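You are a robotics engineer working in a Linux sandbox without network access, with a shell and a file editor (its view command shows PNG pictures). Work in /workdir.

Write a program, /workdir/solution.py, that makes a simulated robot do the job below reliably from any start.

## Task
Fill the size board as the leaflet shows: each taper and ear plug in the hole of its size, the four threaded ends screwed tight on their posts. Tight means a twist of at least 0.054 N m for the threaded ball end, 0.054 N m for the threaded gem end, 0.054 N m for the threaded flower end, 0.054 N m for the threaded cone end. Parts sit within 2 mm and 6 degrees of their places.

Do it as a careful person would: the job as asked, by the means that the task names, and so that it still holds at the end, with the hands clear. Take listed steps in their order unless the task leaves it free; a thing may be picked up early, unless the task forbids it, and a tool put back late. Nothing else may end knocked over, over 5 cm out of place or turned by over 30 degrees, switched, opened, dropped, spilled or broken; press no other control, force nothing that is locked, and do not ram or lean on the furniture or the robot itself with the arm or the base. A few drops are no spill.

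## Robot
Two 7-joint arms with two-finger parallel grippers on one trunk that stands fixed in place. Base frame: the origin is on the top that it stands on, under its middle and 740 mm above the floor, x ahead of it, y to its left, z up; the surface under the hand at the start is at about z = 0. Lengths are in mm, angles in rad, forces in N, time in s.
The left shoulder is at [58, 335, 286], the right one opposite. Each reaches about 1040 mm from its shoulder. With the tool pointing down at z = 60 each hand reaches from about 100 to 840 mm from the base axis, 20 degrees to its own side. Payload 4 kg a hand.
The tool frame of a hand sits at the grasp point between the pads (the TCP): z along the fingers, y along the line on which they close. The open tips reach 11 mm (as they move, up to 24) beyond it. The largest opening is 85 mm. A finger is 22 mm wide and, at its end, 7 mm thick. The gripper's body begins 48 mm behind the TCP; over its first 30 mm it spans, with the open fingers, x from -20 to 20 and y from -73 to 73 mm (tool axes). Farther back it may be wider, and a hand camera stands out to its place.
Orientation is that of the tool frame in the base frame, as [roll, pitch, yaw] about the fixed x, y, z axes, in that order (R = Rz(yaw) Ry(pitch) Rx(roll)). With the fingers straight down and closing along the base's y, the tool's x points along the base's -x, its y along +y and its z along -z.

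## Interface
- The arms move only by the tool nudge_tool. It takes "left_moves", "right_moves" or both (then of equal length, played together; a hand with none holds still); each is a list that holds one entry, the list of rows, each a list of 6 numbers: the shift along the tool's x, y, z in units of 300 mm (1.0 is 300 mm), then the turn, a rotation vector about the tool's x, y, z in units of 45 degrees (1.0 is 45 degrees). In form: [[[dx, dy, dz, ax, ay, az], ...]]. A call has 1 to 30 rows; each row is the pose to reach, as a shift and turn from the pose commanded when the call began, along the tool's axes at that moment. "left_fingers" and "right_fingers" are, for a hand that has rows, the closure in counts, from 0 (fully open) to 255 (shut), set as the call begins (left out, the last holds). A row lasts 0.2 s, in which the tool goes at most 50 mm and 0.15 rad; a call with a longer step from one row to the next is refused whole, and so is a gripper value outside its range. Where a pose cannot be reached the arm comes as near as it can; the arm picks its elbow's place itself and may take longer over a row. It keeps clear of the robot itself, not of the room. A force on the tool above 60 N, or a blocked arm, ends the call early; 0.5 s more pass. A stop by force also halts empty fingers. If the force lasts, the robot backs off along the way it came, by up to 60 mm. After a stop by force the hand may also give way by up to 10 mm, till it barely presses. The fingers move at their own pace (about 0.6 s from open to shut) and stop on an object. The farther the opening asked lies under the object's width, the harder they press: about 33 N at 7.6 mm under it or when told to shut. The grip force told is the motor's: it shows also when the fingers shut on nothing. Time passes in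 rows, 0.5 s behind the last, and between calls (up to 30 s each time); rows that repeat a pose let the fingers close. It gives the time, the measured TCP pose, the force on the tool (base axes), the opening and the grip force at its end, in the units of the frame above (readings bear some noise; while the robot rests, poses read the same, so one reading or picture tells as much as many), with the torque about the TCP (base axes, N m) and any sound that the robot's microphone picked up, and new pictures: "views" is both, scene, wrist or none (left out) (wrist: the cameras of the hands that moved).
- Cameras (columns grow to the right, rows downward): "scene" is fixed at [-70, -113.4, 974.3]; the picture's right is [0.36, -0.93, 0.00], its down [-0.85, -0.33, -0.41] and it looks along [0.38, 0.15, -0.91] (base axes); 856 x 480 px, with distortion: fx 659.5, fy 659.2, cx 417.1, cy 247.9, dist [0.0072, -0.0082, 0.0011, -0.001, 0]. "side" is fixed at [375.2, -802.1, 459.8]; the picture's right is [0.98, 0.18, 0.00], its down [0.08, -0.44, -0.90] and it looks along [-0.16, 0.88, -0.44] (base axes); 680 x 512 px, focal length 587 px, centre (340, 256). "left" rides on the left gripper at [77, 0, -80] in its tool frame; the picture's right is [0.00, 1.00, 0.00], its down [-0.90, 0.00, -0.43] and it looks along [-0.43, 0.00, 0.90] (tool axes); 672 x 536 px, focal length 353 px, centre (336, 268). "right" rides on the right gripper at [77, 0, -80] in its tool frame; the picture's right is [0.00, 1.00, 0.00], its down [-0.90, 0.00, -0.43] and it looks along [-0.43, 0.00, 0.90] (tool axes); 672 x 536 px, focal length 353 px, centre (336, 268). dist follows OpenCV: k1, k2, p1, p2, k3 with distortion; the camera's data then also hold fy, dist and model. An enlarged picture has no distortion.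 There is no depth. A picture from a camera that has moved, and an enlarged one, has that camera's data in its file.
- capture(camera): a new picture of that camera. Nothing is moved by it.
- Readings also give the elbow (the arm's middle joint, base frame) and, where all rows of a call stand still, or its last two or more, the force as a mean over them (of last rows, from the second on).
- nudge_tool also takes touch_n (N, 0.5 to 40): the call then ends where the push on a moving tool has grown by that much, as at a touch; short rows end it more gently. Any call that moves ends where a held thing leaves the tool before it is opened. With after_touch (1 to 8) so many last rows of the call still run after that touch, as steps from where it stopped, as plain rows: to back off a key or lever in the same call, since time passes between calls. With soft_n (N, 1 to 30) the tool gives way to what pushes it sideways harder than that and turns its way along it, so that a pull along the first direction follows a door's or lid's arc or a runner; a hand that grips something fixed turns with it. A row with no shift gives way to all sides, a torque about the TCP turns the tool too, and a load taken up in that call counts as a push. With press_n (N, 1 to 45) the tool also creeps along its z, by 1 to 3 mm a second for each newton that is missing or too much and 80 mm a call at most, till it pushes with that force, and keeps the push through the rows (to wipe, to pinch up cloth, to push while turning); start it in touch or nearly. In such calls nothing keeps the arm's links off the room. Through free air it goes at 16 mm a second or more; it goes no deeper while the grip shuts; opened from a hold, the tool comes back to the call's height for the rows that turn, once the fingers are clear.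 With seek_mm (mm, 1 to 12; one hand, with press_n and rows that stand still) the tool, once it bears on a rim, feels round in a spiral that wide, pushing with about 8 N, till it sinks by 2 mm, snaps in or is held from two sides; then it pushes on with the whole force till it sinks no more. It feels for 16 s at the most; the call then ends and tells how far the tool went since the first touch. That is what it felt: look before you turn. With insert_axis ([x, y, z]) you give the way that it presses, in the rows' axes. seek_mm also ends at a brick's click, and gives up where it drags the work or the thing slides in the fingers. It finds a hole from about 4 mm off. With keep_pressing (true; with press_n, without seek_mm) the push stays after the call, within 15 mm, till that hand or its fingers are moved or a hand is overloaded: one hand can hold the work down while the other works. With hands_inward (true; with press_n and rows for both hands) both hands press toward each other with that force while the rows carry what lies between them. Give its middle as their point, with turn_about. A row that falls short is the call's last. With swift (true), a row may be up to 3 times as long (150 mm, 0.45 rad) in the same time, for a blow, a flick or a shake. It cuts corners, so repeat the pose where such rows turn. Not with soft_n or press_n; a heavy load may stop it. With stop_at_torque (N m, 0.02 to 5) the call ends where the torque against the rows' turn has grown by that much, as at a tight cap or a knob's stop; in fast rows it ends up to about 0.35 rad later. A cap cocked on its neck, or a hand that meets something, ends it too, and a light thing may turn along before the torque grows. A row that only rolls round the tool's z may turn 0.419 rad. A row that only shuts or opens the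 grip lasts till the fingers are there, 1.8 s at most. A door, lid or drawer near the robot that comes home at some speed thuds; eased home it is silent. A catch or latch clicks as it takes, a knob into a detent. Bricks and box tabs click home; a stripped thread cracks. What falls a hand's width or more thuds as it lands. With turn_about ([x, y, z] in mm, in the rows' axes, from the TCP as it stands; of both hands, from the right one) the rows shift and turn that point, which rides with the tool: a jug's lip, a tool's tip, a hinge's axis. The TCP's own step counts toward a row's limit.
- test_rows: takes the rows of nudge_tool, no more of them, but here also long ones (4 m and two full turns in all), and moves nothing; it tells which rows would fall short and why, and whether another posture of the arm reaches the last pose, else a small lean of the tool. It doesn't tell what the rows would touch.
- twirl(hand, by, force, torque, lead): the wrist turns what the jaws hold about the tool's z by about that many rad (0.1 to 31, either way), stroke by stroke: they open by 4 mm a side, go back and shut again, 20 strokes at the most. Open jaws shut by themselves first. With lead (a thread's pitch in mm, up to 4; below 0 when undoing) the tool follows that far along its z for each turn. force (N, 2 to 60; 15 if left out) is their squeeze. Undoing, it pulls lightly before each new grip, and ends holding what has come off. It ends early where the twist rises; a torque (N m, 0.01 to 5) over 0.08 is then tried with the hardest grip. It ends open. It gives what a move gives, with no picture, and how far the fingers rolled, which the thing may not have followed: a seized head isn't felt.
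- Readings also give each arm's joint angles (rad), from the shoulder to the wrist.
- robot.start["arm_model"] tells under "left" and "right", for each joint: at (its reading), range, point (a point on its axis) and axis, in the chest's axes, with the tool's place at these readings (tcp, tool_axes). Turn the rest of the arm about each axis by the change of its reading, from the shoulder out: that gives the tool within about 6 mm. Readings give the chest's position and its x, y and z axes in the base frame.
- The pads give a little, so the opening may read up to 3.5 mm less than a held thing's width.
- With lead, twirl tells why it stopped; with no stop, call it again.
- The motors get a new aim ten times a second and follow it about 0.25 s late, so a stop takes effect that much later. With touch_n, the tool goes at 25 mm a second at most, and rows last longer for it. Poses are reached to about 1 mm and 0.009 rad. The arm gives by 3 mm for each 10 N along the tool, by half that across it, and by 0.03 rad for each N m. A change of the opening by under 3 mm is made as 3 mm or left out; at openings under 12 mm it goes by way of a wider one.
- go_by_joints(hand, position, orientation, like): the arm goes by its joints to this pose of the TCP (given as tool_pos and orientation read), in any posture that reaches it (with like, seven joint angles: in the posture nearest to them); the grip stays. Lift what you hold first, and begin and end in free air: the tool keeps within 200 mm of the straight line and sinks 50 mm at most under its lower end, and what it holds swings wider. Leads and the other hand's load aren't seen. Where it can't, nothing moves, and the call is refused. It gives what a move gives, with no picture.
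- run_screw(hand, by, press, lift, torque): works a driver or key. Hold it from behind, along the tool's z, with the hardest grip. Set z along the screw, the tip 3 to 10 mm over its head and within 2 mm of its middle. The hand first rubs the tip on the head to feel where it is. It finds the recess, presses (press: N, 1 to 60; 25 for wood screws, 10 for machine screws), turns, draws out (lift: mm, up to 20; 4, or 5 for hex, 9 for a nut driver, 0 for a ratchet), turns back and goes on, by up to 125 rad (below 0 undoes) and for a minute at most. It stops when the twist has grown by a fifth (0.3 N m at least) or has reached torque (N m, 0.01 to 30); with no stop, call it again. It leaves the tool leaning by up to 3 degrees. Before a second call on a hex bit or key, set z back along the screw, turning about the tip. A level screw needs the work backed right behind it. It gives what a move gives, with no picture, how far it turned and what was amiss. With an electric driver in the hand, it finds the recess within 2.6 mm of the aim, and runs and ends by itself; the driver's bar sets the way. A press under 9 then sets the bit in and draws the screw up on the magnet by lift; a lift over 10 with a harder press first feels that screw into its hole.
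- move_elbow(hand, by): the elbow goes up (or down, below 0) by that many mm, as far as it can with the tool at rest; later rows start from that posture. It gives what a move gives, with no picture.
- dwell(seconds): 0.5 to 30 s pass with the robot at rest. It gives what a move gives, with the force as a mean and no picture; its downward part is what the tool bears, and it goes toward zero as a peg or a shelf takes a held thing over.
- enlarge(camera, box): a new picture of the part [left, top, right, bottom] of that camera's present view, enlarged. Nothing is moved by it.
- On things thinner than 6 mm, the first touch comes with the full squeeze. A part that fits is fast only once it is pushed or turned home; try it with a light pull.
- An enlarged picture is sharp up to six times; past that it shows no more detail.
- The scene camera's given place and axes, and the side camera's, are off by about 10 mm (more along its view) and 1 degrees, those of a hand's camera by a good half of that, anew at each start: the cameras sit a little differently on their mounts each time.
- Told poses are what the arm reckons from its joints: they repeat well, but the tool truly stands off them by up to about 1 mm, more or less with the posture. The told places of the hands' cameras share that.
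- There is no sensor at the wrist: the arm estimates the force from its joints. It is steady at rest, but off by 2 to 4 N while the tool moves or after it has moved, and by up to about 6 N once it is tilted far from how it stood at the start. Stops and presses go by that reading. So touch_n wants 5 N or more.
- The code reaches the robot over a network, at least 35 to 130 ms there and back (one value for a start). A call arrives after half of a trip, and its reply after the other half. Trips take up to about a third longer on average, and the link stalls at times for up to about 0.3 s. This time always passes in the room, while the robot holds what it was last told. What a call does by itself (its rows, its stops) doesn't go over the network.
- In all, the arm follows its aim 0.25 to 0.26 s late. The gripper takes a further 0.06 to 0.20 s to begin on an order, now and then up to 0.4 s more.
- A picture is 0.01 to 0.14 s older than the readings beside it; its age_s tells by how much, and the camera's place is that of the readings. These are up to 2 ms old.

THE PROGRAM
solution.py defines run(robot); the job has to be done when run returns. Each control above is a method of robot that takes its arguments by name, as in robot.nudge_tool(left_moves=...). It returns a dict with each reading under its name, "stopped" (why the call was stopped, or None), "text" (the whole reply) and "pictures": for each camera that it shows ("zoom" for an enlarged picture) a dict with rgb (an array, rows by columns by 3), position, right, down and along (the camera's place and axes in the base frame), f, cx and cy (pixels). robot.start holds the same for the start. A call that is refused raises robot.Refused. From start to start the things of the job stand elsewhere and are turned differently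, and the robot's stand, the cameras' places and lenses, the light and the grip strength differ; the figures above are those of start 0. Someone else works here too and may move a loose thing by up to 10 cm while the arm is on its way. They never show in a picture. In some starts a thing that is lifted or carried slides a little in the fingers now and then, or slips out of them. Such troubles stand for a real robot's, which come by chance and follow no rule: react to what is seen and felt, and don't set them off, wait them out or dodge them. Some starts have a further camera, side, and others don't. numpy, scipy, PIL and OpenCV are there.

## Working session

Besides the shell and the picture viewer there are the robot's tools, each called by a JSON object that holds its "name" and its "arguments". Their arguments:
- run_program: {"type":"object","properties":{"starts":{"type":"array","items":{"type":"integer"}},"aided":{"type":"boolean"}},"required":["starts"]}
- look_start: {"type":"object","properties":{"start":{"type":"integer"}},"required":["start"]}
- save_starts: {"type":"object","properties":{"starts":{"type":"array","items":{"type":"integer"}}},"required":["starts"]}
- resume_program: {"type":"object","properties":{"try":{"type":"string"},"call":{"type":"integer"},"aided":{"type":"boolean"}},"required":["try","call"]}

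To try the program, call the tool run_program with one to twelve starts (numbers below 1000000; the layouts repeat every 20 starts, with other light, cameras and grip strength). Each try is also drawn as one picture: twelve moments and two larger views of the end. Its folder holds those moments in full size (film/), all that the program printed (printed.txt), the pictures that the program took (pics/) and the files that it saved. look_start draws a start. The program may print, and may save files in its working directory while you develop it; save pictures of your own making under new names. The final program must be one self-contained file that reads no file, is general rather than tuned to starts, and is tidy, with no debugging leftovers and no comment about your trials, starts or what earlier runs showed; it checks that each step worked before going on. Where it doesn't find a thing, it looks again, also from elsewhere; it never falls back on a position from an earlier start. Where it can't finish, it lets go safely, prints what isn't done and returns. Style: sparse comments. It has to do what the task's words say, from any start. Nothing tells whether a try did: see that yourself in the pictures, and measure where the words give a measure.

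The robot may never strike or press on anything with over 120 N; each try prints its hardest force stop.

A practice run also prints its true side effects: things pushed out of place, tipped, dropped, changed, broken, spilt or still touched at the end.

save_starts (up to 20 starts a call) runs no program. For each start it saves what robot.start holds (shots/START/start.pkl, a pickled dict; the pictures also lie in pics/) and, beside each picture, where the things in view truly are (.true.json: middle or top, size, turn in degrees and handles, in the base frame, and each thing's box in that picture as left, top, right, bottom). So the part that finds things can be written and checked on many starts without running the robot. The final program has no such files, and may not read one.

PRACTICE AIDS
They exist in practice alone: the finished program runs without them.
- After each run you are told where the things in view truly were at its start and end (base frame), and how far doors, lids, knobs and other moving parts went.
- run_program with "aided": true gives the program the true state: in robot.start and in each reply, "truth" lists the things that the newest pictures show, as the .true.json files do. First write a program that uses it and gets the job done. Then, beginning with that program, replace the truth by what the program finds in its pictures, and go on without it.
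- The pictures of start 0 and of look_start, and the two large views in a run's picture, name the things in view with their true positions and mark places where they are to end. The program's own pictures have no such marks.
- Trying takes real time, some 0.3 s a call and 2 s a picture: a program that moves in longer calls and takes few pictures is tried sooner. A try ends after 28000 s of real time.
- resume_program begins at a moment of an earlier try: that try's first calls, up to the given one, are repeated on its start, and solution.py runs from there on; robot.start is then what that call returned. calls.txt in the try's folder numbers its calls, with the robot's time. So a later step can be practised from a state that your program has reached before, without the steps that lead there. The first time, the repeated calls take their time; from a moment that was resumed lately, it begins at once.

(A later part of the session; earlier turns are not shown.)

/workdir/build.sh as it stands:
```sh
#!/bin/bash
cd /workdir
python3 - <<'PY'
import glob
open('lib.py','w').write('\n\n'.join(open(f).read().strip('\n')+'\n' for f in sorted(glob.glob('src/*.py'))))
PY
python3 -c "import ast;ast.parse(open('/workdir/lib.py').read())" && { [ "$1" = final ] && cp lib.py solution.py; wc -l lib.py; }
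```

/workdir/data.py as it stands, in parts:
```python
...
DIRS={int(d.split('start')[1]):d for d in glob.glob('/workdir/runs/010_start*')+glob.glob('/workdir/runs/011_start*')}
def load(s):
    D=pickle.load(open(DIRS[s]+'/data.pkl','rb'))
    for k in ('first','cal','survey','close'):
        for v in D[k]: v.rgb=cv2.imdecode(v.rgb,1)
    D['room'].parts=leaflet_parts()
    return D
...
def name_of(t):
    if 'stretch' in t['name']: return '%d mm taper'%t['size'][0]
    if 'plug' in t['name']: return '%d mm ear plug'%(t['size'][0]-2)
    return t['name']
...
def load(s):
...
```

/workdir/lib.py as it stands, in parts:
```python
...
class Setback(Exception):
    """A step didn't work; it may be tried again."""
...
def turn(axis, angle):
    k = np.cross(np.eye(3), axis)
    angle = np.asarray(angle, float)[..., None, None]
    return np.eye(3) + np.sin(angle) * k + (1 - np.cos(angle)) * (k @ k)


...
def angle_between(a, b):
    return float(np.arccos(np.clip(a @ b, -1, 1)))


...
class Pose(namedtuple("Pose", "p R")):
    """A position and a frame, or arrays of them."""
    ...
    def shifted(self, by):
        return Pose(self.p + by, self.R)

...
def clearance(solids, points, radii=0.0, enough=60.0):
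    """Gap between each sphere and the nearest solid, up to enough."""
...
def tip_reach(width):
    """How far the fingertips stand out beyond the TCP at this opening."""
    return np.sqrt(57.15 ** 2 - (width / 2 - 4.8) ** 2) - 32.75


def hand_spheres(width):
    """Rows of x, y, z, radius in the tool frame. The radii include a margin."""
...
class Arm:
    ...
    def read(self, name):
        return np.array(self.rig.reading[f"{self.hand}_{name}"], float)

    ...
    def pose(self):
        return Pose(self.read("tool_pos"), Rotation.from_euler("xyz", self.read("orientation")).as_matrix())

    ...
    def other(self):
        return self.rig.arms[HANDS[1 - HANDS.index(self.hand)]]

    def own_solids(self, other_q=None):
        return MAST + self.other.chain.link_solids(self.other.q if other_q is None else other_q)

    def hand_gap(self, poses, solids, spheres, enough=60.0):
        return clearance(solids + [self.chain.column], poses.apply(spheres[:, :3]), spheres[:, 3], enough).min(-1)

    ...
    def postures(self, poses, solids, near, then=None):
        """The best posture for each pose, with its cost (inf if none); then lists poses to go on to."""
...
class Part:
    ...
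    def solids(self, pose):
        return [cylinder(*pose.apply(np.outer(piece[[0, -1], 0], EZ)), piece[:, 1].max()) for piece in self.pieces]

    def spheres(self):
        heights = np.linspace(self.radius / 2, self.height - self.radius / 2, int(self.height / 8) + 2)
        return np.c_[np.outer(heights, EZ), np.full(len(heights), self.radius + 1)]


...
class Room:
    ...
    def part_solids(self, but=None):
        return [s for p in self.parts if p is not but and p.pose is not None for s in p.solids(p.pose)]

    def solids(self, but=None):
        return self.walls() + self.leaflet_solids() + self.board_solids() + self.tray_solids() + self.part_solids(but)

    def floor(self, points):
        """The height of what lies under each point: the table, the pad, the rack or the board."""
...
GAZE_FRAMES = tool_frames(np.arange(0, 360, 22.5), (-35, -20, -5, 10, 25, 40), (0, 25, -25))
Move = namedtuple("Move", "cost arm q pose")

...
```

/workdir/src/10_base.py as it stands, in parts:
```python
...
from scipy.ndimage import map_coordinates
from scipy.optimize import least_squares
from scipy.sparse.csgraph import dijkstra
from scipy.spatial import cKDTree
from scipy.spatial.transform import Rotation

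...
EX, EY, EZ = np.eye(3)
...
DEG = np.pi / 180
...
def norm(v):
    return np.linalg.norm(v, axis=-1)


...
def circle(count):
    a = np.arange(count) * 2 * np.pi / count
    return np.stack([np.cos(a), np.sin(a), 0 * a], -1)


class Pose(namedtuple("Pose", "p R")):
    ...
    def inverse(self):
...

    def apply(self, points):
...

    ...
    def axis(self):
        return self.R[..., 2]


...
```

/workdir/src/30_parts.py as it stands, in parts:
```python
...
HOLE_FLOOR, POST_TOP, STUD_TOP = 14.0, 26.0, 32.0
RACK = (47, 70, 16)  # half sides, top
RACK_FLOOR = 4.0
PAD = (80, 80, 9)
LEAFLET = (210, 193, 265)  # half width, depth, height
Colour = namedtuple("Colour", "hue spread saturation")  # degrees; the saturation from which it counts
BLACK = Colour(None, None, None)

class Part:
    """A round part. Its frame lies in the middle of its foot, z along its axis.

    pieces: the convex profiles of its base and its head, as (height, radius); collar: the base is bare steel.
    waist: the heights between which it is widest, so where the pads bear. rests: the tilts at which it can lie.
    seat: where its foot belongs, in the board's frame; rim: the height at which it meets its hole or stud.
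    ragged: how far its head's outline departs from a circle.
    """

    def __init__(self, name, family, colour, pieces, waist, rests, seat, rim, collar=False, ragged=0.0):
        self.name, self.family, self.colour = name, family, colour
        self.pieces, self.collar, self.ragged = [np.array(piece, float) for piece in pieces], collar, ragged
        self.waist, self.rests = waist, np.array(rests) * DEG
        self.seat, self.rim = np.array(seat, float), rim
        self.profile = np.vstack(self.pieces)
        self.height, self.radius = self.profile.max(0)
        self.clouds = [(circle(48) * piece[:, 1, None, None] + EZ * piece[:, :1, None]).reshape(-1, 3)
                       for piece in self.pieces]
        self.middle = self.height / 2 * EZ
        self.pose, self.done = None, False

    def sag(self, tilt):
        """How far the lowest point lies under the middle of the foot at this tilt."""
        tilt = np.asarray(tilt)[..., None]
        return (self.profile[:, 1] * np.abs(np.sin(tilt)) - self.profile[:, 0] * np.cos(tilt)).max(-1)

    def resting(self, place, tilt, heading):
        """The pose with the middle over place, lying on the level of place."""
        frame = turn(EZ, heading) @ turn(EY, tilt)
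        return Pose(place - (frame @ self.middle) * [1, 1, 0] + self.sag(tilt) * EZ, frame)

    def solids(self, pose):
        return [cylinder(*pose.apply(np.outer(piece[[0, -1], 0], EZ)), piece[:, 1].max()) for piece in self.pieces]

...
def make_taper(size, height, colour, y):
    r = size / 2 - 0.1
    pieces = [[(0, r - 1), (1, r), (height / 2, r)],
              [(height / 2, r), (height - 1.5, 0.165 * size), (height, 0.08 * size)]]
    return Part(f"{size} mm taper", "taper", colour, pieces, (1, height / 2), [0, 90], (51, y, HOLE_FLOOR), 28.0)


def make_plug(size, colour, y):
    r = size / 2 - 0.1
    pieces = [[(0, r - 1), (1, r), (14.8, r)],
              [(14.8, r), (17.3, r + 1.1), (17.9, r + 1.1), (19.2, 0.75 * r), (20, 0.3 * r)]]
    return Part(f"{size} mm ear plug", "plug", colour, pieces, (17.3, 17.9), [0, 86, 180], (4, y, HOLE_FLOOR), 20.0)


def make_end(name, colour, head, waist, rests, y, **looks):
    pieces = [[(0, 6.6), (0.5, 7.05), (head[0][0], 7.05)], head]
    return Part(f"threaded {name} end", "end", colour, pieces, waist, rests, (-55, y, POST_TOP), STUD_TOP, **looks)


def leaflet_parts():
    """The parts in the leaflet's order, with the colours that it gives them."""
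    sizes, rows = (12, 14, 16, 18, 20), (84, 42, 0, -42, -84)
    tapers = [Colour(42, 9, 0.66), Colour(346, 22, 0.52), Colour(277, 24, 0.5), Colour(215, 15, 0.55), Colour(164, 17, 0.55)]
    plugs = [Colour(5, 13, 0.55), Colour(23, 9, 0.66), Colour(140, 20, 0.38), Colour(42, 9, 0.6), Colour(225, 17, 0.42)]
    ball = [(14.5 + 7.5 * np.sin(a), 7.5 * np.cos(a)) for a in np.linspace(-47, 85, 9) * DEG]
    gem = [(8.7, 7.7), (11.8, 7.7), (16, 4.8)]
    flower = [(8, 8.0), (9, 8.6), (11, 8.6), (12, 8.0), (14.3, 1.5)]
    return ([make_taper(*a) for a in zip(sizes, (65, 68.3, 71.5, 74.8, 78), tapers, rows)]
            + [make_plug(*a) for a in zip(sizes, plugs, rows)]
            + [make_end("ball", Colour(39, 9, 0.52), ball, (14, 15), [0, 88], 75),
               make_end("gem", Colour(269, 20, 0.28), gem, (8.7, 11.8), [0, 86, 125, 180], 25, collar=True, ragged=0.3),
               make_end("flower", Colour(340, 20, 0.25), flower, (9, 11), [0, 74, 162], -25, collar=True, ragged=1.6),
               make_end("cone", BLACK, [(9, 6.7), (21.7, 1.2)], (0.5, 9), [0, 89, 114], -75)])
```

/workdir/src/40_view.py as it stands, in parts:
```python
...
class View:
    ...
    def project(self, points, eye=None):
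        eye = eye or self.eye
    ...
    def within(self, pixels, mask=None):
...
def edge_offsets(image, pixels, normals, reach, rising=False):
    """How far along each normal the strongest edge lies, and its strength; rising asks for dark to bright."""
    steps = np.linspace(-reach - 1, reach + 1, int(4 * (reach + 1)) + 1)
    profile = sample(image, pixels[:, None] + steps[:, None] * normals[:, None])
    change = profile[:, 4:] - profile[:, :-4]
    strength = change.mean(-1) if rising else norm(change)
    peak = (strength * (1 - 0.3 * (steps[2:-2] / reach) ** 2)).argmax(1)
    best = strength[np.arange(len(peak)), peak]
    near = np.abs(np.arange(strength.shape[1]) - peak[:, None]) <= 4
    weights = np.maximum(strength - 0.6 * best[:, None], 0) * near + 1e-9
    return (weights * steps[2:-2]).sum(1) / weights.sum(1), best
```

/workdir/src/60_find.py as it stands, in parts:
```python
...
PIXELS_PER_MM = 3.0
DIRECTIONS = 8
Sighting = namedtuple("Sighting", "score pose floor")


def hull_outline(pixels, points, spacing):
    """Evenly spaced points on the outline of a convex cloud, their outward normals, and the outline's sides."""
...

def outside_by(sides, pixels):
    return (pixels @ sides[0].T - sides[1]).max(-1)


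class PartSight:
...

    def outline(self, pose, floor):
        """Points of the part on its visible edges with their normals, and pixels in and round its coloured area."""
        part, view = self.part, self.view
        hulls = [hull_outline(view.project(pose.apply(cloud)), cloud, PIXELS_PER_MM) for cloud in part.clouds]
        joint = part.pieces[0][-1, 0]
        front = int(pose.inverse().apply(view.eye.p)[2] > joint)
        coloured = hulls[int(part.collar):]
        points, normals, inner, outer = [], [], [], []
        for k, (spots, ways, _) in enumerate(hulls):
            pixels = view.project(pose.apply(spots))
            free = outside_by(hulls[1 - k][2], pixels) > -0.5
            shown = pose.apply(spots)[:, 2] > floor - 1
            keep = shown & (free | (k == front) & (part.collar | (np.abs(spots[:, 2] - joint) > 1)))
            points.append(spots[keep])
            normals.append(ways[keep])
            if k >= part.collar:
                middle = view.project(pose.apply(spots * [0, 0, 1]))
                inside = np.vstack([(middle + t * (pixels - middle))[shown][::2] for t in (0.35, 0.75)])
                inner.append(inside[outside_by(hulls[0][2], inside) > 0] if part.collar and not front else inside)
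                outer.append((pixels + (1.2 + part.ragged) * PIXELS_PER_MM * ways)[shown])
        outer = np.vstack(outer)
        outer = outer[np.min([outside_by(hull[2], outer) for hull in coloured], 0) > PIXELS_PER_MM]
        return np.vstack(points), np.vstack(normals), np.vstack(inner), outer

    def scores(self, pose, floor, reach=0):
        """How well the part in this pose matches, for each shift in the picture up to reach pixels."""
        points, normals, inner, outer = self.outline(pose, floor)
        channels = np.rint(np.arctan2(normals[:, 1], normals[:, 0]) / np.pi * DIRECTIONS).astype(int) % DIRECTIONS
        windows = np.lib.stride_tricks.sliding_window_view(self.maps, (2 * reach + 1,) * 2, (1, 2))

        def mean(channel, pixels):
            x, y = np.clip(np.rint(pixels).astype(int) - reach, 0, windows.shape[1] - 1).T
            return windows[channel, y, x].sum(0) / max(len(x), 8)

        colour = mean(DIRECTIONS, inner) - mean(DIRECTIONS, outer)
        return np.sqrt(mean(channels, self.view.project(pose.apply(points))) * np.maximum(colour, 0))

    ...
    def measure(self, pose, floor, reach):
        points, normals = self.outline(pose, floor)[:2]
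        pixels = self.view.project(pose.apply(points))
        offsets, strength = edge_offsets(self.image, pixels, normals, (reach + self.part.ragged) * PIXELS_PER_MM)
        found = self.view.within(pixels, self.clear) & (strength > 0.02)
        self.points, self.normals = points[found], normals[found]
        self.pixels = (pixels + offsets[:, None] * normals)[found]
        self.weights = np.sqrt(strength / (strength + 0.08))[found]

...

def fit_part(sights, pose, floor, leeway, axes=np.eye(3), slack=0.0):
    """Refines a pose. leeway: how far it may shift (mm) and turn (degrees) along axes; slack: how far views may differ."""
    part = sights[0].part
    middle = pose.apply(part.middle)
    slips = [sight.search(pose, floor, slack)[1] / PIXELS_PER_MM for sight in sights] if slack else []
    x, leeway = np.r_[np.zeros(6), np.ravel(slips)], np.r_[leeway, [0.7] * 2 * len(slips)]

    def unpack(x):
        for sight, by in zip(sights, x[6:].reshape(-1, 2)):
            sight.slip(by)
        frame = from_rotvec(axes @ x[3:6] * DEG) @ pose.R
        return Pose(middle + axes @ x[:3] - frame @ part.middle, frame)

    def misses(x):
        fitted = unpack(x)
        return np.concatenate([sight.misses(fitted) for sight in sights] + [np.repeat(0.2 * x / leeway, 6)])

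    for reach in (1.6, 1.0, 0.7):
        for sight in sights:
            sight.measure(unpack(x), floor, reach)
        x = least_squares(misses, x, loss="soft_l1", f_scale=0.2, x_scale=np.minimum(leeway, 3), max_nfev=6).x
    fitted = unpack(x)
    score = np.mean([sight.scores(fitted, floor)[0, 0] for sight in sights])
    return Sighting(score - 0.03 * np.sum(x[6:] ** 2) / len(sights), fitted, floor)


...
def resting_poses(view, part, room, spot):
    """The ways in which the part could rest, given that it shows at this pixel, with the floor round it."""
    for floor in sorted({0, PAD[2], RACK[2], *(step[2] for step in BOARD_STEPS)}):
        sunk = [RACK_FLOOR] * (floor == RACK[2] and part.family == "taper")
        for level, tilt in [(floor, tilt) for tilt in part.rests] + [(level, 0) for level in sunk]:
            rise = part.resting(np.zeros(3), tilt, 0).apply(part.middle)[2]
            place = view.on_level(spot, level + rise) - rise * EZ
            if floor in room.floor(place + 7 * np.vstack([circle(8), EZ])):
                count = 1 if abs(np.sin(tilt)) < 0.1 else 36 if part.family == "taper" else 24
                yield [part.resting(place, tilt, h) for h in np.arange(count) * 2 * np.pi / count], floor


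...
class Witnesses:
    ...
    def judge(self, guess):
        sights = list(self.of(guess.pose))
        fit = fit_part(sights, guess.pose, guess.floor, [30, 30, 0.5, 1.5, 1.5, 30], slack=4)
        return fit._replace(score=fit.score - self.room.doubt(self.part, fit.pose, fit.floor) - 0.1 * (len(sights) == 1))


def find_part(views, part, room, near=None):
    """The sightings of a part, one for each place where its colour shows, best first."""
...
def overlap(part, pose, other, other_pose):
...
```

View /workdir/tmp/m.png

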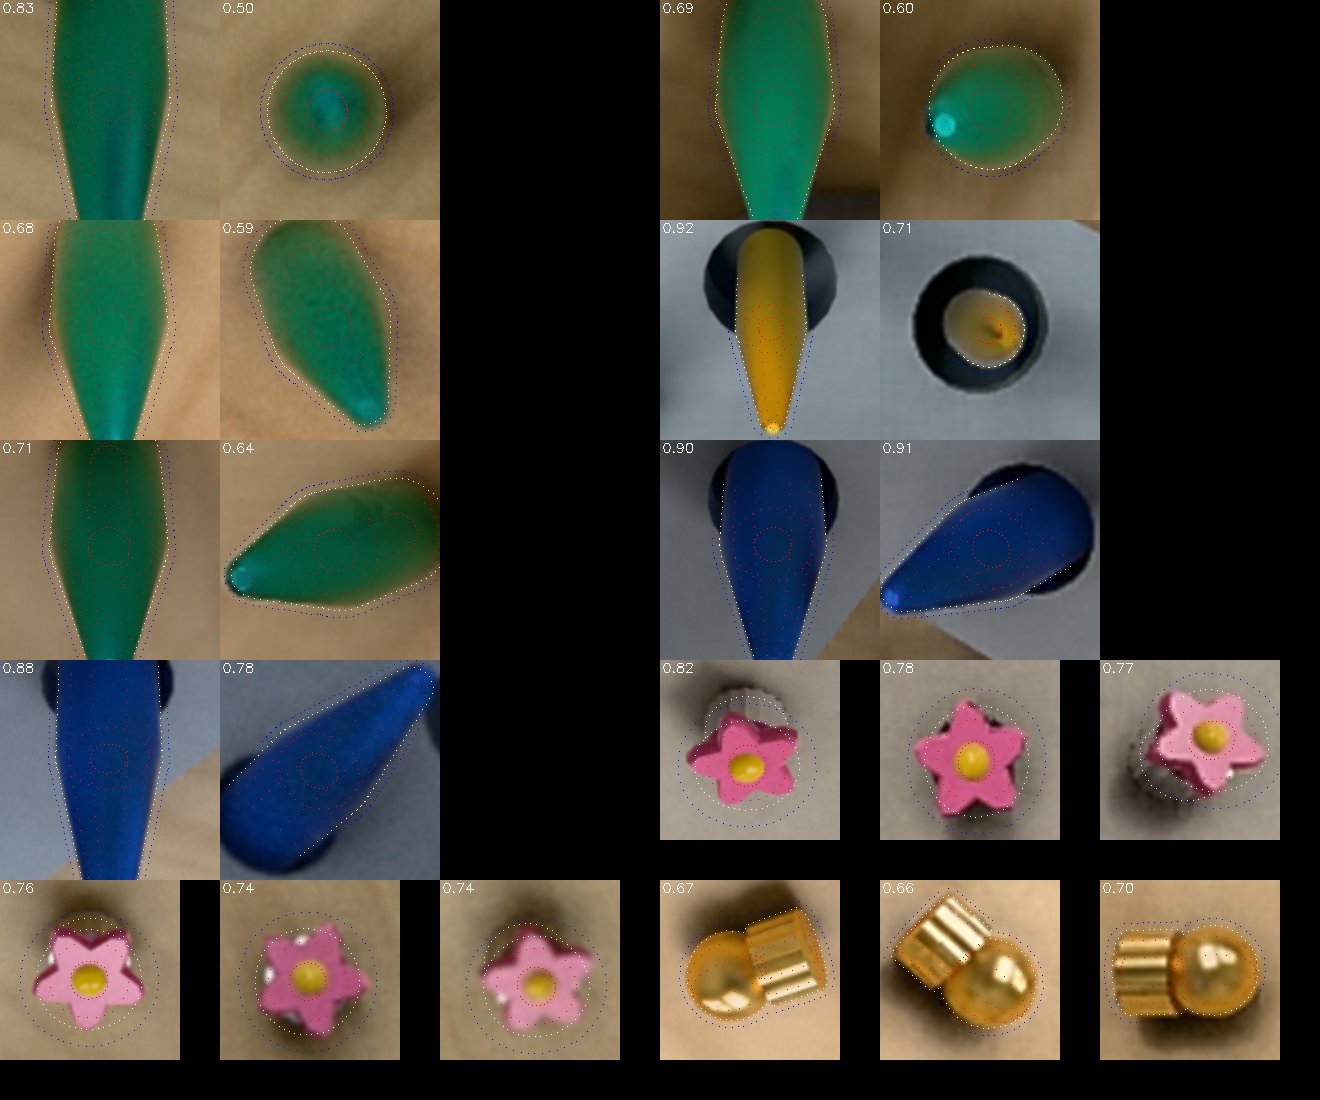

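```bash
cd /workdir; python3 - <<'E'
p='src/30_parts.py'; s=open(p).read()
old=s[s.index("class Part:"):s.index("    def sag(self, tilt):")]
s=s.replace(old,'''class Part:
    """A round part. Its frame lies in the middle of its foot, z along its axis.

    pieces: convex profiles from the foot up, as (height, radius); painted: which of them have the part's colour.
    waist: the heights between which the pads can bear on it. rests: the tilts at which it can rest, in degrees.
    seat: where its foot belongs, in the board's frame; rim: the height at which it meets its hole or stud.
    tips: how far above the foot the fingertips hold it upright. ragged: how far its head departs from a circle.
    """

    def __init__(self, name, family, colour, pieces, waist, rests, seat, rim, tips, painted=(0, 1), ragged=0.0):
        self.name, self.family, self.colour, self.painted = name, family, colour, painted
        self.pieces, self.ragged = [np.array(piece, float) for piece in pieces], ragged
        self.waist, self.rests, self.tips = waist, np.array(rests) * DEG, tips
        self.seat, self.rim = np.array(seat, float), rim
        self.profile = np.vstack(self.pieces)
        self.height, self.radius = self.profile.max(0)
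        self.clouds = [(circle(48) * piece[:, 1, None, None] + EZ * piece[:, :1, None]).reshape(-1, 3)
                       for piece in self.pieces]
        self.middle = self.height / 2 * EZ
        self.pose, self.floor, self.done, self.failed_grasps = None, 0.0, False, []

    @property
    def centre(self):
        return self.pose.apply(self.middle)

''')
s=s.replace('pieces, (1, height / 2), [0, 90], (51, y, HOLE_FLOOR), 28.0)','pieces, (22, height / 2), [0, 90], (51, y, HOLE_FLOOR), 28, 21)')
s=s.replace('(17.3, 17.9), [0, 86, 180], (4, y, HOLE_FLOOR), 20.0)','(17.3, 17.9), [0, 86, 180], (4, y, HOLE_FLOOR), 20, 10)')
s=s.replace('''def make_end(name, colour, head, waist, rests, y, **looks):
    pieces = [[(0, 6.6), (0.5, 7.05), (head[0][0], 7.05)], head]
    return Part(f"threaded {name} end", "end", colour, pieces, waist, rests, (-55, y, POST_TOP), STUD_TOP, **looks)''','''def make_end(name, colour, head, waist, rests, y, **looks):
    pieces = [[(0, 6.6), (0.5, 7.05), (head[0][0][0], 7.05)], *head]
    return Part(f"threaded {name} end", "end", colour, pieces, waist, rests, (-55, y, POST_TOP), STUD_TOP, 2, **looks)''')
old=s[s.index("    ball = [(14.5"):]
s=s.replace(old,'''    ball = [[(14.5 + 7.5 * np.sin(a), 7.5 * np.cos(a)) for a in np.linspace(-47, 85, 9) * DEG]]
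    gem = [[(8.7, 7.7), (11.8, 7.7), (16, 4.8)]]
    flower = [[(8, 8.6), (12, 8.6)], [(12, 3.0), (13, 2.7), (13.9, 1.6), (14.3, 0.3)]]
    cone = [[(9, 6.7), (21.7, 1.2)]]
    return ([make_taper(*a) for a in zip(sizes, (65, 68.3, 71.5, 74.8, 78), tapers, rows)]
            + [make_plug(*a) for a in zip(sizes, plugs, rows)]
            + [make_end("ball", Colour(39, 9, 0.52), ball, (14, 15), [0, 88], 75),
               make_end("gem", Colour(269, 20, 0.28), gem, (8.7, 11.8), [0, 86, 125, 180], 25, painted=[1], ragged=0.3),
               make_end("flower", Colour(340, 20, 0.25), flower, (8.5, 11.5), [0, 74, 162], -25, painted=[1], ragged=1.6),
               make_end("cone", BLACK, cone, (0.5, 9), [0, 89, 114], -75)])
''')
s=s.replace("RACK_FLOOR = 4.0\n","SUNK = {16: 4, 20: HOLE_FLOOR, 28: HOLE_FLOOR}  # the levels that have holes, with the holes' floors\n")
open(p,'w').write(s)

p='src/40_view.py'; s=open(p).read()
s=s.replace('''    steps = np.linspace(-reach - 1, reach + 1, int(4 * (reach + 1)) + 1)
''','''    span = np.max(reach, initial=1) + 1
    steps = np.linspace(-span, span, int(4 * span) + 1)
''').replace("(1 - 0.3 * (steps[2:-2] / reach) ** 2)","(1 - 0.3 * (steps[2:-2] / np.reshape(reach, (-1, 1))) ** 2)")
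open(p,'w').write(s)

p='src/60_find.py'; s=open(p).read()
old=s[s.index("    def outline(self, pose, floor):"):s.index("        channels = np.rint(")]
s=s.replace(old,'''    def outline(self, pose, floor):
        """The part's visible edges (points, normals, raggedness), and pixels that should and shouldn't have its colour."""
        part, view = self.part, self.view
        hulls = [hull_outline(view.project(pose.apply(cloud)), cloud, PIXELS_PER_MM) for cloud in part.clouds]
        eye = pose.inverse().apply(view.eye.p)[2]
        edges, inner, outer = [], [], []
        for k, (spots, ways, _) in enumerate(hulls):
            low, high = part.pieces[k][[0, -1], 0]
            nearer = [hull for j, hull in enumerate(hulls) if j > k and eye > high or j < k and eye < low]
            alike = [hull for j, hull in enumerate(hulls) if j != k and j in part.painted and k in part.painted]
            pixels, shown = view.project(pose.apply(spots)), pose.apply(spots)[:, 2] > floor - 1
            seam = (outside_by(alike, pixels) < -0.5) & (np.abs(spots[:, 2] - part.pieces[1][0, 0]) < 1)
            ragged = part.ragged * (k == 1)
            edges.append(np.c_[spots, ways, np.full(len(spots), ragged)][shown & ~seam & (outside_by(nearer, pixels) > -0.5)])
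            middle = view.project(pose.apply(spots * [0, 0, 1]))
            inside = np.vstack([(middle + t * (pixels - middle))[shown][::2] for t in (0.35, 0.75)])
            (inner if k in part.painted else outer).append(inside[outside_by(nearer, inside) > 0])
            if k in part.painted:
                ring = (pixels + (1.2 + ragged) * PIXELS_PER_MM * ways)[shown]
                outer.append(ring[outside_by(alike, ring) > PIXELS_PER_MM])
        edges = np.vstack(edges)
        return edges[:, :3], edges[:, 3:5], edges[:, 5], np.vstack(inner), np.vstack(outer)

    def scores(self, pose, floor, reach=0):
        """How well the part in this pose matches, for each shift in the picture up to reach pixels."""
        points, normals, _, inner, outer = self.outline(pose, floor)
''')
s=s.replace('''def outside_by(sides, pixels):
    return (pixels @ sides[0].T - sides[1]).max(-1)''','''def outside_by(hulls, pixels):
    gaps = [(pixels @ normals.T - levels).max(-1) for _, _, (normals, levels) in hulls]
    return np.min(gaps + [np.full(len(pixels), np.inf)], 0)''')
old=s[s.index("        points, normals = self.outline(pose, floor)[:2]"):s.index("def fit_part(")]
s=s.replace(old,'''        points, normals, ragged = self.outline(pose, floor)[:3]
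        pixels = self.view.project(pose.apply(points))
        offsets, strength = edge_offsets(self.image, pixels, normals, (reach + ragged) * PIXELS_PER_MM)
        found = self.view.within(pixels, self.clear) & (strength > 0.02)
        self.points, self.normals = points[found], normals[found]
        self.pixels = (pixels + offsets[:, None] * normals)[found]
        self.weights = (np.sqrt(np.abs(strength) / (np.abs(strength) + 0.08)) / (1 + 3 * ragged))[found]

    def misses(self, pose):
        gaps = ((self.view.project(pose.apply(self.points)) - self.pixels) * self.normals).sum(1)
        return self.weights * gaps / PIXELS_PER_MM


''')
s=s.replace('''        sunk = [RACK_FLOOR] * (floor == RACK[2] and part.family == "taper")
        for level, tilt in [(floor, tilt) for tilt in part.rests] + [(level, 0) for level in sunk]:''','''        sunk = [(SUNK[floor], 0)] if floor in SUNK else []
        for level, tilt in [(floor, tilt) for tilt in part.rests] + sunk:''')
s=s.replace('''        fit = fit_part(sights, guess.pose, guess.floor, [30, 30, 0.5, 1.5, 1.5, 30], slack=4)
''','''        wobble = 0.1 if abs(guess.pose.p[2] - guess.floor) < 0.1 else 0.7
        fit = fit_part(sights, guess.pose, guess.floor, [30, 30, 0.2, wobble, wobble, 30], slack=4)
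''')
s+='''

def take_stock(views, parts, room):
    """Gives each of these parts the place in the views that suits all best, or none."""
    sightings = [(s, k) for k, part in enumerate(parts) for s in find_part(views, part, room) if s.score > CREDIBLE]
    places, chosen = [], {}
    for sighting, k in sorted(sightings, key=lambda pair: -pair[0].score):
        same = [j for j, (pose, i) in enumerate(places) if overlap(parts[k], sighting.pose, parts[i], pose)]
        if not same:
            places.append((sighting.pose, k))
        chosen.setdefault((k, same[0] if same else len(places) - 1), sighting)
    scores = np.zeros((len(parts), len(places) + len(parts)))
    for pair, sighting in chosen.items():
        scores[pair] = sighting.score - CREDIBLE
    for pair in zip(*linear_sum_assignment(scores, maximize=True)):
        _, parts[pair[0]].pose, parts[pair[0]].floor = chosen.get(pair, (0, None, 0))
'''
s=s.replace('DIRECTIONS = 8\n','DIRECTIONS = 8\nCREDIBLE = 0.38  # the score from which a match counts\n')
open(p,'w').write(s)
p='src/10_base.py'; s=open(p).read()
s=s.replace("import least_squares","import least_squares, linear_sum_assignment").replace("from scipy.spatial import cKDTree\n","")
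open(p,'w').write(s)
E
cat > tmp/t_inv.py <<'E'
import sys; sys.path.insert(0,'/workdir')
from data import *
ims=[]; t0=time.time()
for s in (map(int,sys.argv[1:]) if len(sys.argv)>1 else sorted(DIRS)):
    D=load(s); V={name_of(v.truth):v for v in D['close']}; room=D['room']; E=[]
    take_stock(D['survey'],room.parts,room)
    for p in room.parts:
        v=V[p.name]; t=v.truth; c=np.array(t['centre'])
        if p.pose is not None:
            e=p.centre-c; tilt=np.degrees(np.arccos(p.pose.axis[2])); E.append(e)
            if norm(e)>2.2 or abs(tilt-t['tilt'])>5: print(' ',s,p.name,e,round(tilt),t['tilt'],p.floor)
        else: print(' ',s,p.name,'NONE')
    print(s,np.median(E,0),np.std(E,0),round(time.time()-t0))
E
./build.sh; (python3 tmp/t_inv.py 0 1 2 3 4 > tmp/o1 2>&1 &  python3 tmp/t_inv.py 5 6 7 8 13 14 > tmp/o2 2>&1; wait); cat tmp/o1 tmp/o2
```

```text
1275 lib.py
0 [0.12 0.51 0.03] [0.53 0.51 0.25] 17
1 [-0.18  0.36  0.03] [0.51 0.35 0.29] 29
  2 12 mm taper [ 1.28 -2.14 -0.5 ] 1 0 16
  2 16 mm taper [ 1.73 -3.07 -0.25] 3 0 16
  2 18 mm taper [ 0.65 -2.46  0.41] 2 0 16
  2 threaded ball end [1.12 3.79 0.4 ] 88 88 0
2 [ 0.32 -0.7   0.02] [0.67 1.58 0.25] 46
  3 12 mm taper [ -40.25 -621.26   -4.51] 0 0 0
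  3 14 mm taper [-1.54  1.58  0.1 ] 0 0 16
  3 16 mm taper [-0.22 -2.36 -0.27] 0 0 16
  3 18 mm ear plug [97.   99.18 -0.5 ] 86 0 0
  3 threaded ball end [-57.49 528.15   7.98] 0 88 16
  3 threaded cone end [-0.26 -4.37 -0.3 ] 114 115 0
3 [-0.23  0.17  0.02] [ 32.   219.54   2.45] 61
  4 14 mm ear plug [-1.81  1.79  0.01] 0 0 0
4 [-0.91 -0.03  0.02] [0.58 0.85 0.26] 72
  5 16 mm taper [ 0.74 -3.09 -0.27] 1 0 16
5 [ 0.35 -0.13  0.03] [0.43 0.96 0.23] 15
  6 threaded cone end [-3.61  3.44  4.87] 0 115 0
6 [0.27 0.64 0.03] [1.15 0.9  1.27] 25
  7 18 mm taper [-0.16 -3.42  0.41] 5 0 16
7 [-0.1  -0.3   0.03] [0.43 0.99 0.26] 40
  8 threaded ball end [1.24 1.98 0.39] 88 87 0
8 [ 0.27 -0.01  0.02] [0.78 0.71 0.25] 52
13 [-0.3   0.16  0.06] [0.46 0.52 0.26] 68
  14 18 mm taper [ 1.8  -2.69  0.4 ] 2 0 16
  14 12 mm ear plug [ 0.51 -2.6   0.07] 0 0 9
  14 14 mm ear plug [ 0.1  -2.46 -0.48] 86 86 0
  14 18 mm ear plug [ 0.63 -2.41  0.08] 0 0 0
  14 20 mm ear plug [-0.31 -2.69  0.05] 0 0 0
  14 threaded flower end [-0.54 -2.35  0.21] 0 0 9
  14 threaded cone end [ 4.66 -3.95  4.88] 0 115 0
14 [ 0.51 -2.12  0.07] [1.23 1.34 1.28] 83
```

```bash
cd /workdir; cat > src/70_plan.py <<'E'
# ---------------------------------------------------------------- choosing a grasp and where to put the part

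YAWS = turn(EZ, np.arange(0, 360, 15) * DEG)
LEANS = np.array([0, 7, 14, 20]) * DEG  # a part let go leaning no more than this drops on to its foot
HOVER = 100.0
GOALS = {"board": 0.0, "standing": 4.0, "lying": 12.0}

# hold: the tool in the part's frame; pitch: the part's tilt when it is put down; back: the length of the approach.
Grasp = namedtuple("Grasp", "price goal hold pitch back")
Move = namedtuple("Move", "cost arm q pose")
Plan = namedtuple("Plan", "grasp opening pick put")


def hold_pose(part, angle, tips):
    """The tool, turned from the part's axis by angle about its y, with the middle of the fingertips at tips."""
    frame = turn(EY, angle) @ DOWN
    return Pose(tips - tip_reach(2 * part.radius) * frame[..., 2], frame)


def finger_gap(part, hold, pitch):
    """The gap between the fingertips and the floor while the held part touches it at this pitch."""
    corners = hold.apply([[x, 0, tip_reach(2 * part.radius)] for x in (PAD_HALF_WIDTH, -PAD_HALF_WIDTH)])
    return (corners @ turn(EY, pitch)[2]).min(-1) + part.sag(pitch)


def grasps(part):
    """Ways to hold the part in the plane of its axis, each with what it can be put down as."""
    tilt = angle_between(part.pose.axis, EZ)
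    pitch = tilt * (tilt > 25 * DEG)
    above = part.floor - part.pose.p[2] if part.pose.p[2] < part.floor - 1 else 0
    angle, x, z = (a.ravel() for a in np.meshgrid(np.arange(-175, 181, 5) * DEG, np.arange(-12, 13, 1.5),
                                                  np.arange(part.waist[0] - 16, part.waist[1] + 10, 1.0)))
    upright = [0, 0, max(part.tips, above + 1.5)]
    holds = hold_pose(part, np.r_[0, angle], np.vstack([upright, np.c_[x, 0 * x, z]]))
    angle = np.r_[0, angle]
    waist = holds.inverse().apply(np.outer(np.linspace(*part.waist, 9), EZ))
    behind = tip_reach(2 * part.radius) - waist[..., 2]
    depth = np.minimum(PAD_HALF_WIDTH - np.abs(waist[..., 0]), np.minimum(behind, 25 - behind)).max(1)
    sunk = tip_reach(2 * part.radius) - holds.inverse().apply(part.clouds[0][::4].tolist() + [2 * part.middle])[..., 2]

    def strain(pitch, above=0):
        gap, slope = finger_gap(part, holds, pitch) - above, np.abs((angle + pitch + np.pi) % (2 * np.pi) - np.pi) / DEG
        price = 0.8 * np.maximum(1.5 - gap, 0) + 0.01 * slope + 0.06 * np.maximum(slope - 35, 0)
        return np.where((gap > 0.4) & (slope < 57), price, np.inf)

    grip = np.where((depth > 1.8) & (sunk.max(1) < 62), 0.8 * np.maximum(4.5 - depth, 0) - 0.02 * depth, np.inf)
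    grip += strain(pitch, above)
    rests = [s * t for t in part.rests if 70 * DEG < t < 100 * DEG for s in (1, -1)]
    ways = [("standing", s * lean, 0.05 * lean / DEG) for lean in LEANS for s in (1, -1)] + [("lying", t, 0) for t in rests]
    prices = np.array([grip + strain(put) + GOALS[goal] + extra for goal, put, extra in ways])
    found = [(0, "board", 0, 0)] * bool(pitch == 0 and depth[0] > 1.8)
    for goal in ("standing", "lying"):
        table = np.where([[way[0] == goal] for way in ways], prices, np.inf)
        best, price = table.argmin(0), table.min(0)
        for value in np.unique(angle[np.isfinite(price)]):
            ranked = [k for k in np.nonzero(angle == value)[0][np.argsort(price[angle == value])] if np.isfinite(price[k])]
            kept = []
            for k in ranked:
                if all(norm(holds.p[k] - holds.p[j]) > 3.5 for j in kept):
                    kept.append(k)
            found += [(price[k], goal, k, ways[best[k]][1]) for k in kept[:5 if pitch else 1]]
    return [Grasp(price, goal, holds.pick(k), put, sunk[k].max() + 25) for price, goal, k, put in sorted(found)]


def way_gap(arm, poses, shifts, spheres, solids, floor):
    """The hand's least gap to what stands above the floor, in these poses moved by shifts; below 0 if it hits the floor."""
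    centres = poses.apply(spheres[:, :3])
    higher = [s for s in solids if s.pose.p[2] + np.abs(s.pose.R[2]) @ s.half > floor + 1]
    gap = np.min([arm.hand_gap(poses.shifted(shift), higher, spheres, 15) for shift in shifts], 0)
    return np.where((centres[..., 2] - spheres[:, 3]).min(-1) > floor - 0.3, gap, -1.0)


def gap_price(gap):
    return np.where(gap > 0.3, 0.25 * np.maximum(6 - gap, 0) + 0.05 * (15 - gap), np.inf)


def cheapest(arm, poses, price, solids, then=()):
    """The best move to one of these poses, from which the arm can go on to the poses in then."""
    order = np.argsort(price)[:90]
    q, cost = arm.postures(poses.pick(order), solids, arm.q, [later.pick(order) for later in then])
    best = np.argmin(cost + price[order])
    return Move(cost[best] + price[order[best]], arm, q[best], poses.pick(order[best]))


class Planner:
    """Plans the next transfer of a part: to its seat if it can be, else to a free spot from which it is easier."""

    def __init__(self, room, arms, part):
        self.room, self.arms, self.part = room, arms, part
        self.solids = {arm: room.solids(part) + arm.own_solids(arm.other.home.q) for arm in arms}
        self.upright = hold_pose(part, 0, part.tips * EZ)
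        self.finishers = [arm for arm in arms if np.isfinite(self.to_board(arm, self.upright).cost)]

    def to_board(self, arm, hold):
        part, board = self.part, self.room.board
        poses = board @ Pose(np.tile(part.seat, (len(YAWS), 1)), YAWS) @ hold
        shifts = np.outer([0, 8, 20, 40, 70], EZ)
        price = gap_price(way_gap(arm, poses, shifts, hand_spheres(2 * part.radius + 8), self.solids[arm], part.seat[2]))
        eyes, seat = poses.apply(arm.camera.mount.p[None])[:, 0] + 20 * EZ, board.apply(part.seat)
        sight = seat + 15 * EZ + np.linspace(0.1, 1, 12)[:, None] * (eyes - seat)[:, None]
        price += 0.1 * (15 - clearance(self.room.part_solids(part), sight, 0, 15).min(1))
        if part.colour is BLACK:
            price += 1.5 * (1 + YAWS[:, 0, 0])  # seen against the table, not against the board's black front
        return cheapest(arm, poses.shifted((HOVER - part.seat[2]) * EZ), price, self.solids[arm], [poses])

    def spots(self):
        """Free places on the bare table from which the part could go to the board, with their prices."""
        x, y = (a.ravel() for a in np.meshgrid(np.arange(100, 520, 30.0), np.arange(-480, 480, 30.0)))
        spots = np.c_[x, y, 0 * x]
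        gap = clearance(self.solids[self.arms[0]][1:], spots + 3 * EZ, 0, 110)
        awkward = np.min([np.abs(norm(spots[:, :2] - arm.chain.shoulder[:2]) - 460) for arm in self.finishers], 0)
        bare = [self.room.on_wood(spot) for spot in spots]
        price = (110 - gap) / 30 + np.maximum(awkward - 100, 0) / 25 + norm(spots - self.part.centre) / 400
        good = (gap > 40) & (awkward < 190) & bare
        return spots[good], price[good]

    def to_table(self, arm, grasp, opening):
        spots, price = self.spots()
        chosen = np.repeat(np.argsort(price)[:40], len(YAWS[::2]))
        frames = np.resize(YAWS[::2], (len(chosen), 3, 3)) @ turn(EY, grasp.pitch)
        poses = Pose(spots[chosen] + self.part.sag(grasp.pitch) * EZ, frames) @ grasp.hold
        away = -grasp.back * poses.axis
        shifts = [0 * away, away / 2, away, 30 * EZ]
        price = price[chosen] + gap_price(way_gap(arm, poses, shifts, hand_spheres(opening), self.solids[arm], 0))
        price += np.abs(norm(poses.apply([[0, 0, -300]])[:, 0, :2] - arm.chain.shoulder[:2]) - 470) / 200
        return cheapest(arm, poses.shifted(30 * EZ), price, self.solids[arm], [poses, poses.shifted(away)])

    def picks(self, grasp, opening):
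        """For each arm, its best move to where the approach to this grasp begins."""
        part = self.part
        tilt, heading = angle_between(part.pose.axis, EZ), np.arctan2(part.pose.axis[1], part.pose.axis[0])
        spins = YAWS if tilt < 25 * DEG else YAWS[:1]
        flips = np.array([np.eye(3), turn(EZ, np.pi)] if grasp.goal != "board" else [np.eye(3)])
        frames = turn(EZ, heading) @ turn(EY, tilt) @ spins
        for flip in flips:
            hold = grasp.hold @ Pose(np.zeros(3), flip)
            poses = Pose(np.tile(part.pose.p, (len(frames), 1)), frames) @ hold
            away = -grasp.back * poses.axis
            shifts = [away * share for share in (0, 0.12, 0.3, 0.6, 1)] + [(part.floor - part.pose.p[2] + 10) * EZ]
            tried = sum(3 * np.exp(-norm(poses.p - t.p) / 8 - norm(poses.R[:, :, 1] - t.R[:, 1]) / 0.5)
                        for t in part.failed_grasps)
            for arm in self.finishers if grasp.goal == "board" else self.arms:
                price = gap_price(way_gap(arm, poses, shifts, hand_spheres(opening), self.solids[arm], part.floor))
                if np.isfinite(price).any():
                    yield hold, cheapest(arm, poses.shifted(away), price + tried, self.solids[arm], [poses])

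    def plan(self):
        best, best_cost = None, np.inf
        for grasp in grasps(self.part):
            if grasp.price + 1 > best_cost:
                break
            for margin, extra in ((14, 0), (7, 1)):
                opening = 2 * self.part.radius + margin
                for hold, pick in self.picks(grasp, opening):
                    cost = grasp.price + extra + 0.3 * pick.cost + 0.7 * self.risk(pick)
                    if cost < best_cost:
                        held = grasp._replace(hold=hold)
                        put = self.to_board(pick.arm, hold) if grasp.goal == "board" else self.to_table(pick.arm, held, opening)
                        if cost + 0.3 * put.cost < best_cost:
                            best, best_cost = Plan(held, opening, pick, put), cost + 0.3 * put.cost
        if best is None:
            raise Setback(f"no grasp gets at the {self.part.name}")
        return best
E
```

```text
(no output)
```

```bash
cd /workdir; grep -h -i -E "twirl|twist|roll|sank|touch" runs/00[4-9]_*/printed.txt | cut -c1-520 | head -30
```

```text
twirl t 154.4 [200.0, 44.6, 53.9] F [-1.1, -0.9, 1.5] T [0.17, -0.16, 0.11] w 22.1 0.0 fingers rolled: 17.977 | strokes: 6
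twirl t 176.6 [199.9, 44.5, 54.3] F [-0.6, -0.5, 1.8] T [0.07, -0.01, 0.02] w 22.1 0.0 fingers rolled: 0.663 | strokes: 2 | stopped: the twist at the wrist rose to the torque asked for
twirl t 187.9 [199.9, 44.4, 54.2] F [-0.6, -2.0, 0.6] T [0.22, -0.03, 0.12] w 22.1 0.1 fingers rolled: 0.035 | strokes: 2 | stopped: the twist at the wrist rose to the torque asked for
touch t 24.8 [413.5, -343.4, 133.0] F [-2.2, -1.6, 1.2] T [0.13, -0.43, -0.05] w 0.0 26.4 the right forearm leant on something, up to 45 N | stopped in row 16 (right hand): the arm was blocked; the commanded pose is now the measured one
seek t 84.7 [200.6, 95.5, 55.8] F [-2.5, -0.7, 8.6] T [0.17, 0.14, 0.03] w 0.0 26.4 the right tool went since the first touch: [0.2, 0.8, 0.0]
twirl t 86.8 [201.2, 94.8, 55.7] F [-0.2, -0.9, 0.1] T [0.14, 0.11, 0.07] w 0.0 26.6 fingers rolled: 0.0 | strokes: 0 | stopped: the jaws are shut, and hold nothing
twirl t 88.9 [201.2, 94.7, 55.7] F [-0.3, -1.0, 0.0] T [0.14, 0.1, 0.07] w 0.0 26.2 fingers rolled: 0.0 | strokes: 0 | stopped: the jaws are shut, and hold nothing
twirl t 91.0 [201.2, 94.7, 55.7] F [-0.3, -0.8, 0.0] T [0.12, 0.1, 0.06] w 0.0 26.3 fingers rolled: 0.0 | strokes: 0 | stopped: the jaws are shut, and hold nothing
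twirl t 93.1 [201.2, 94.7, 55.7] F [-0.3, -0.9, 0.0] T [0.14, 0.1, 0.07] w 0.0 26.7 fingers rolled: 0.0 | strokes: 0 | stopped: the jaws are shut, and hold nothing
touch t 122.1 [401.5, -266.9, 113.9] F [-1.6, -2.9, 3.4] T [0.23, -0.52, -0.34] w 0.0 26.3 the right forearm leant on something, up to 46 N | stopped in row 18 (right hand): the arm was blocked (hand on something outside); the commanded pose is now the measured one
seek t 212.6 [213.1, -56.2, 47.5] F [-0.4, -0.6, 1.7] T [0.06, -0.07, -0.01] w 13.6 32.7 the right tool went since the first touch: [12.6, -1.5, -8.6] | stopped in row 3 (right hand): it sank and bears again, or is held from two sides; the commanded pose is now the measured one
twirl t 244.4 [200.8, -53.1, 52.9] F [-0.9, -0.6, 2.4] T [0.08, 0.01, 0.03] w 3.5 29.2 fingers rolled: 4.904 | strokes: 3 | stopped: the grip shut on nothing
twirl t 309.5 [200.2, -55.1, 52.2] F [0.1, -0.7, 0.7] T [0.04, 0.05, 0.09] w 12.8 0.0 fingers rolled: 6.807 | strokes: 7
twirl t 354.4 [201.0, -54.2, 55.7] F [-0.3, -0.7, 1.3] T [-0.05, -0.04, 0.1] w 0.0 27.1 stopped: the force on the tool passed its limit at 60 N (the readings are from after the stop); the commanded pose is now the measured one | fingers rolled: 5.847 | strokes: 7
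twirl t 356.5 [201.1, -54.3, 55.7] F [-0.4, -0.6, 1.5] T [-0.05, -0.04, 0.09] w 0.0 26.4 fingers rolled: 0.0 | strokes: 0 | stopped: the jaws are shut, and hold nothing
seek t 436.3 [199.7, 45.0, 53.0] F [0.1, -0.6, 3.7] T [-0.07, 0.12, 0.11] w 14.4 32.5 the right tool went since the first touch: [-0.5, -0.6, -2.7] | stopped in row 3 (right hand): it sank and bears again, or is held from two sides; the commanded pose is now the measured one
twirl t 496.4 [200.5, 45.6, 50.8] F [-0.7, -1.8, 0.0] T [-0.01, -0.11, 0.11] w 22.1 0.2 fingers rolled: 14.661 | strokes: 6
twirl t 523.5 [200.0, 44.6, 50.9] F [-1.1, 0.1, 1.0] T [-0.18, -0.14, 0.05] w 21.6 0.1 fingers rolled: 3.997 | strokes: 4 | stopped: the twist at the wrist rose to the torque asked for
seek t 603.7 [199.0, -5.1, 53.3] F [0.4, -2.1, 2.4] T [0.36, 0.12, 0.19] w 18.4 33.2 the left tool went since the first touch: [-0.6, 0.0, -2.6] | stopped in row 3 (left hand): it sank and bears again, or is held from two sides; the commanded pose is now the measured one
twirl t 663.3 [199.8, -4.8, 51.8] F [-2.6, -0.8, 2.3] T [0.19, -0.41, 0.1] w 28.0 0.1 fingers rolled: 14.486 | strokes: 6
twirl t 700.1 [200.1, -5.2, 51.0] F [-1.0, -2.4, 1.7] T [0.26, -0.08, 0.09] w 27.2 0.1 fingers rolled: 4.398 | strokes: 4 | stopped: the twist at the wrist rose to the torque asked for
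```

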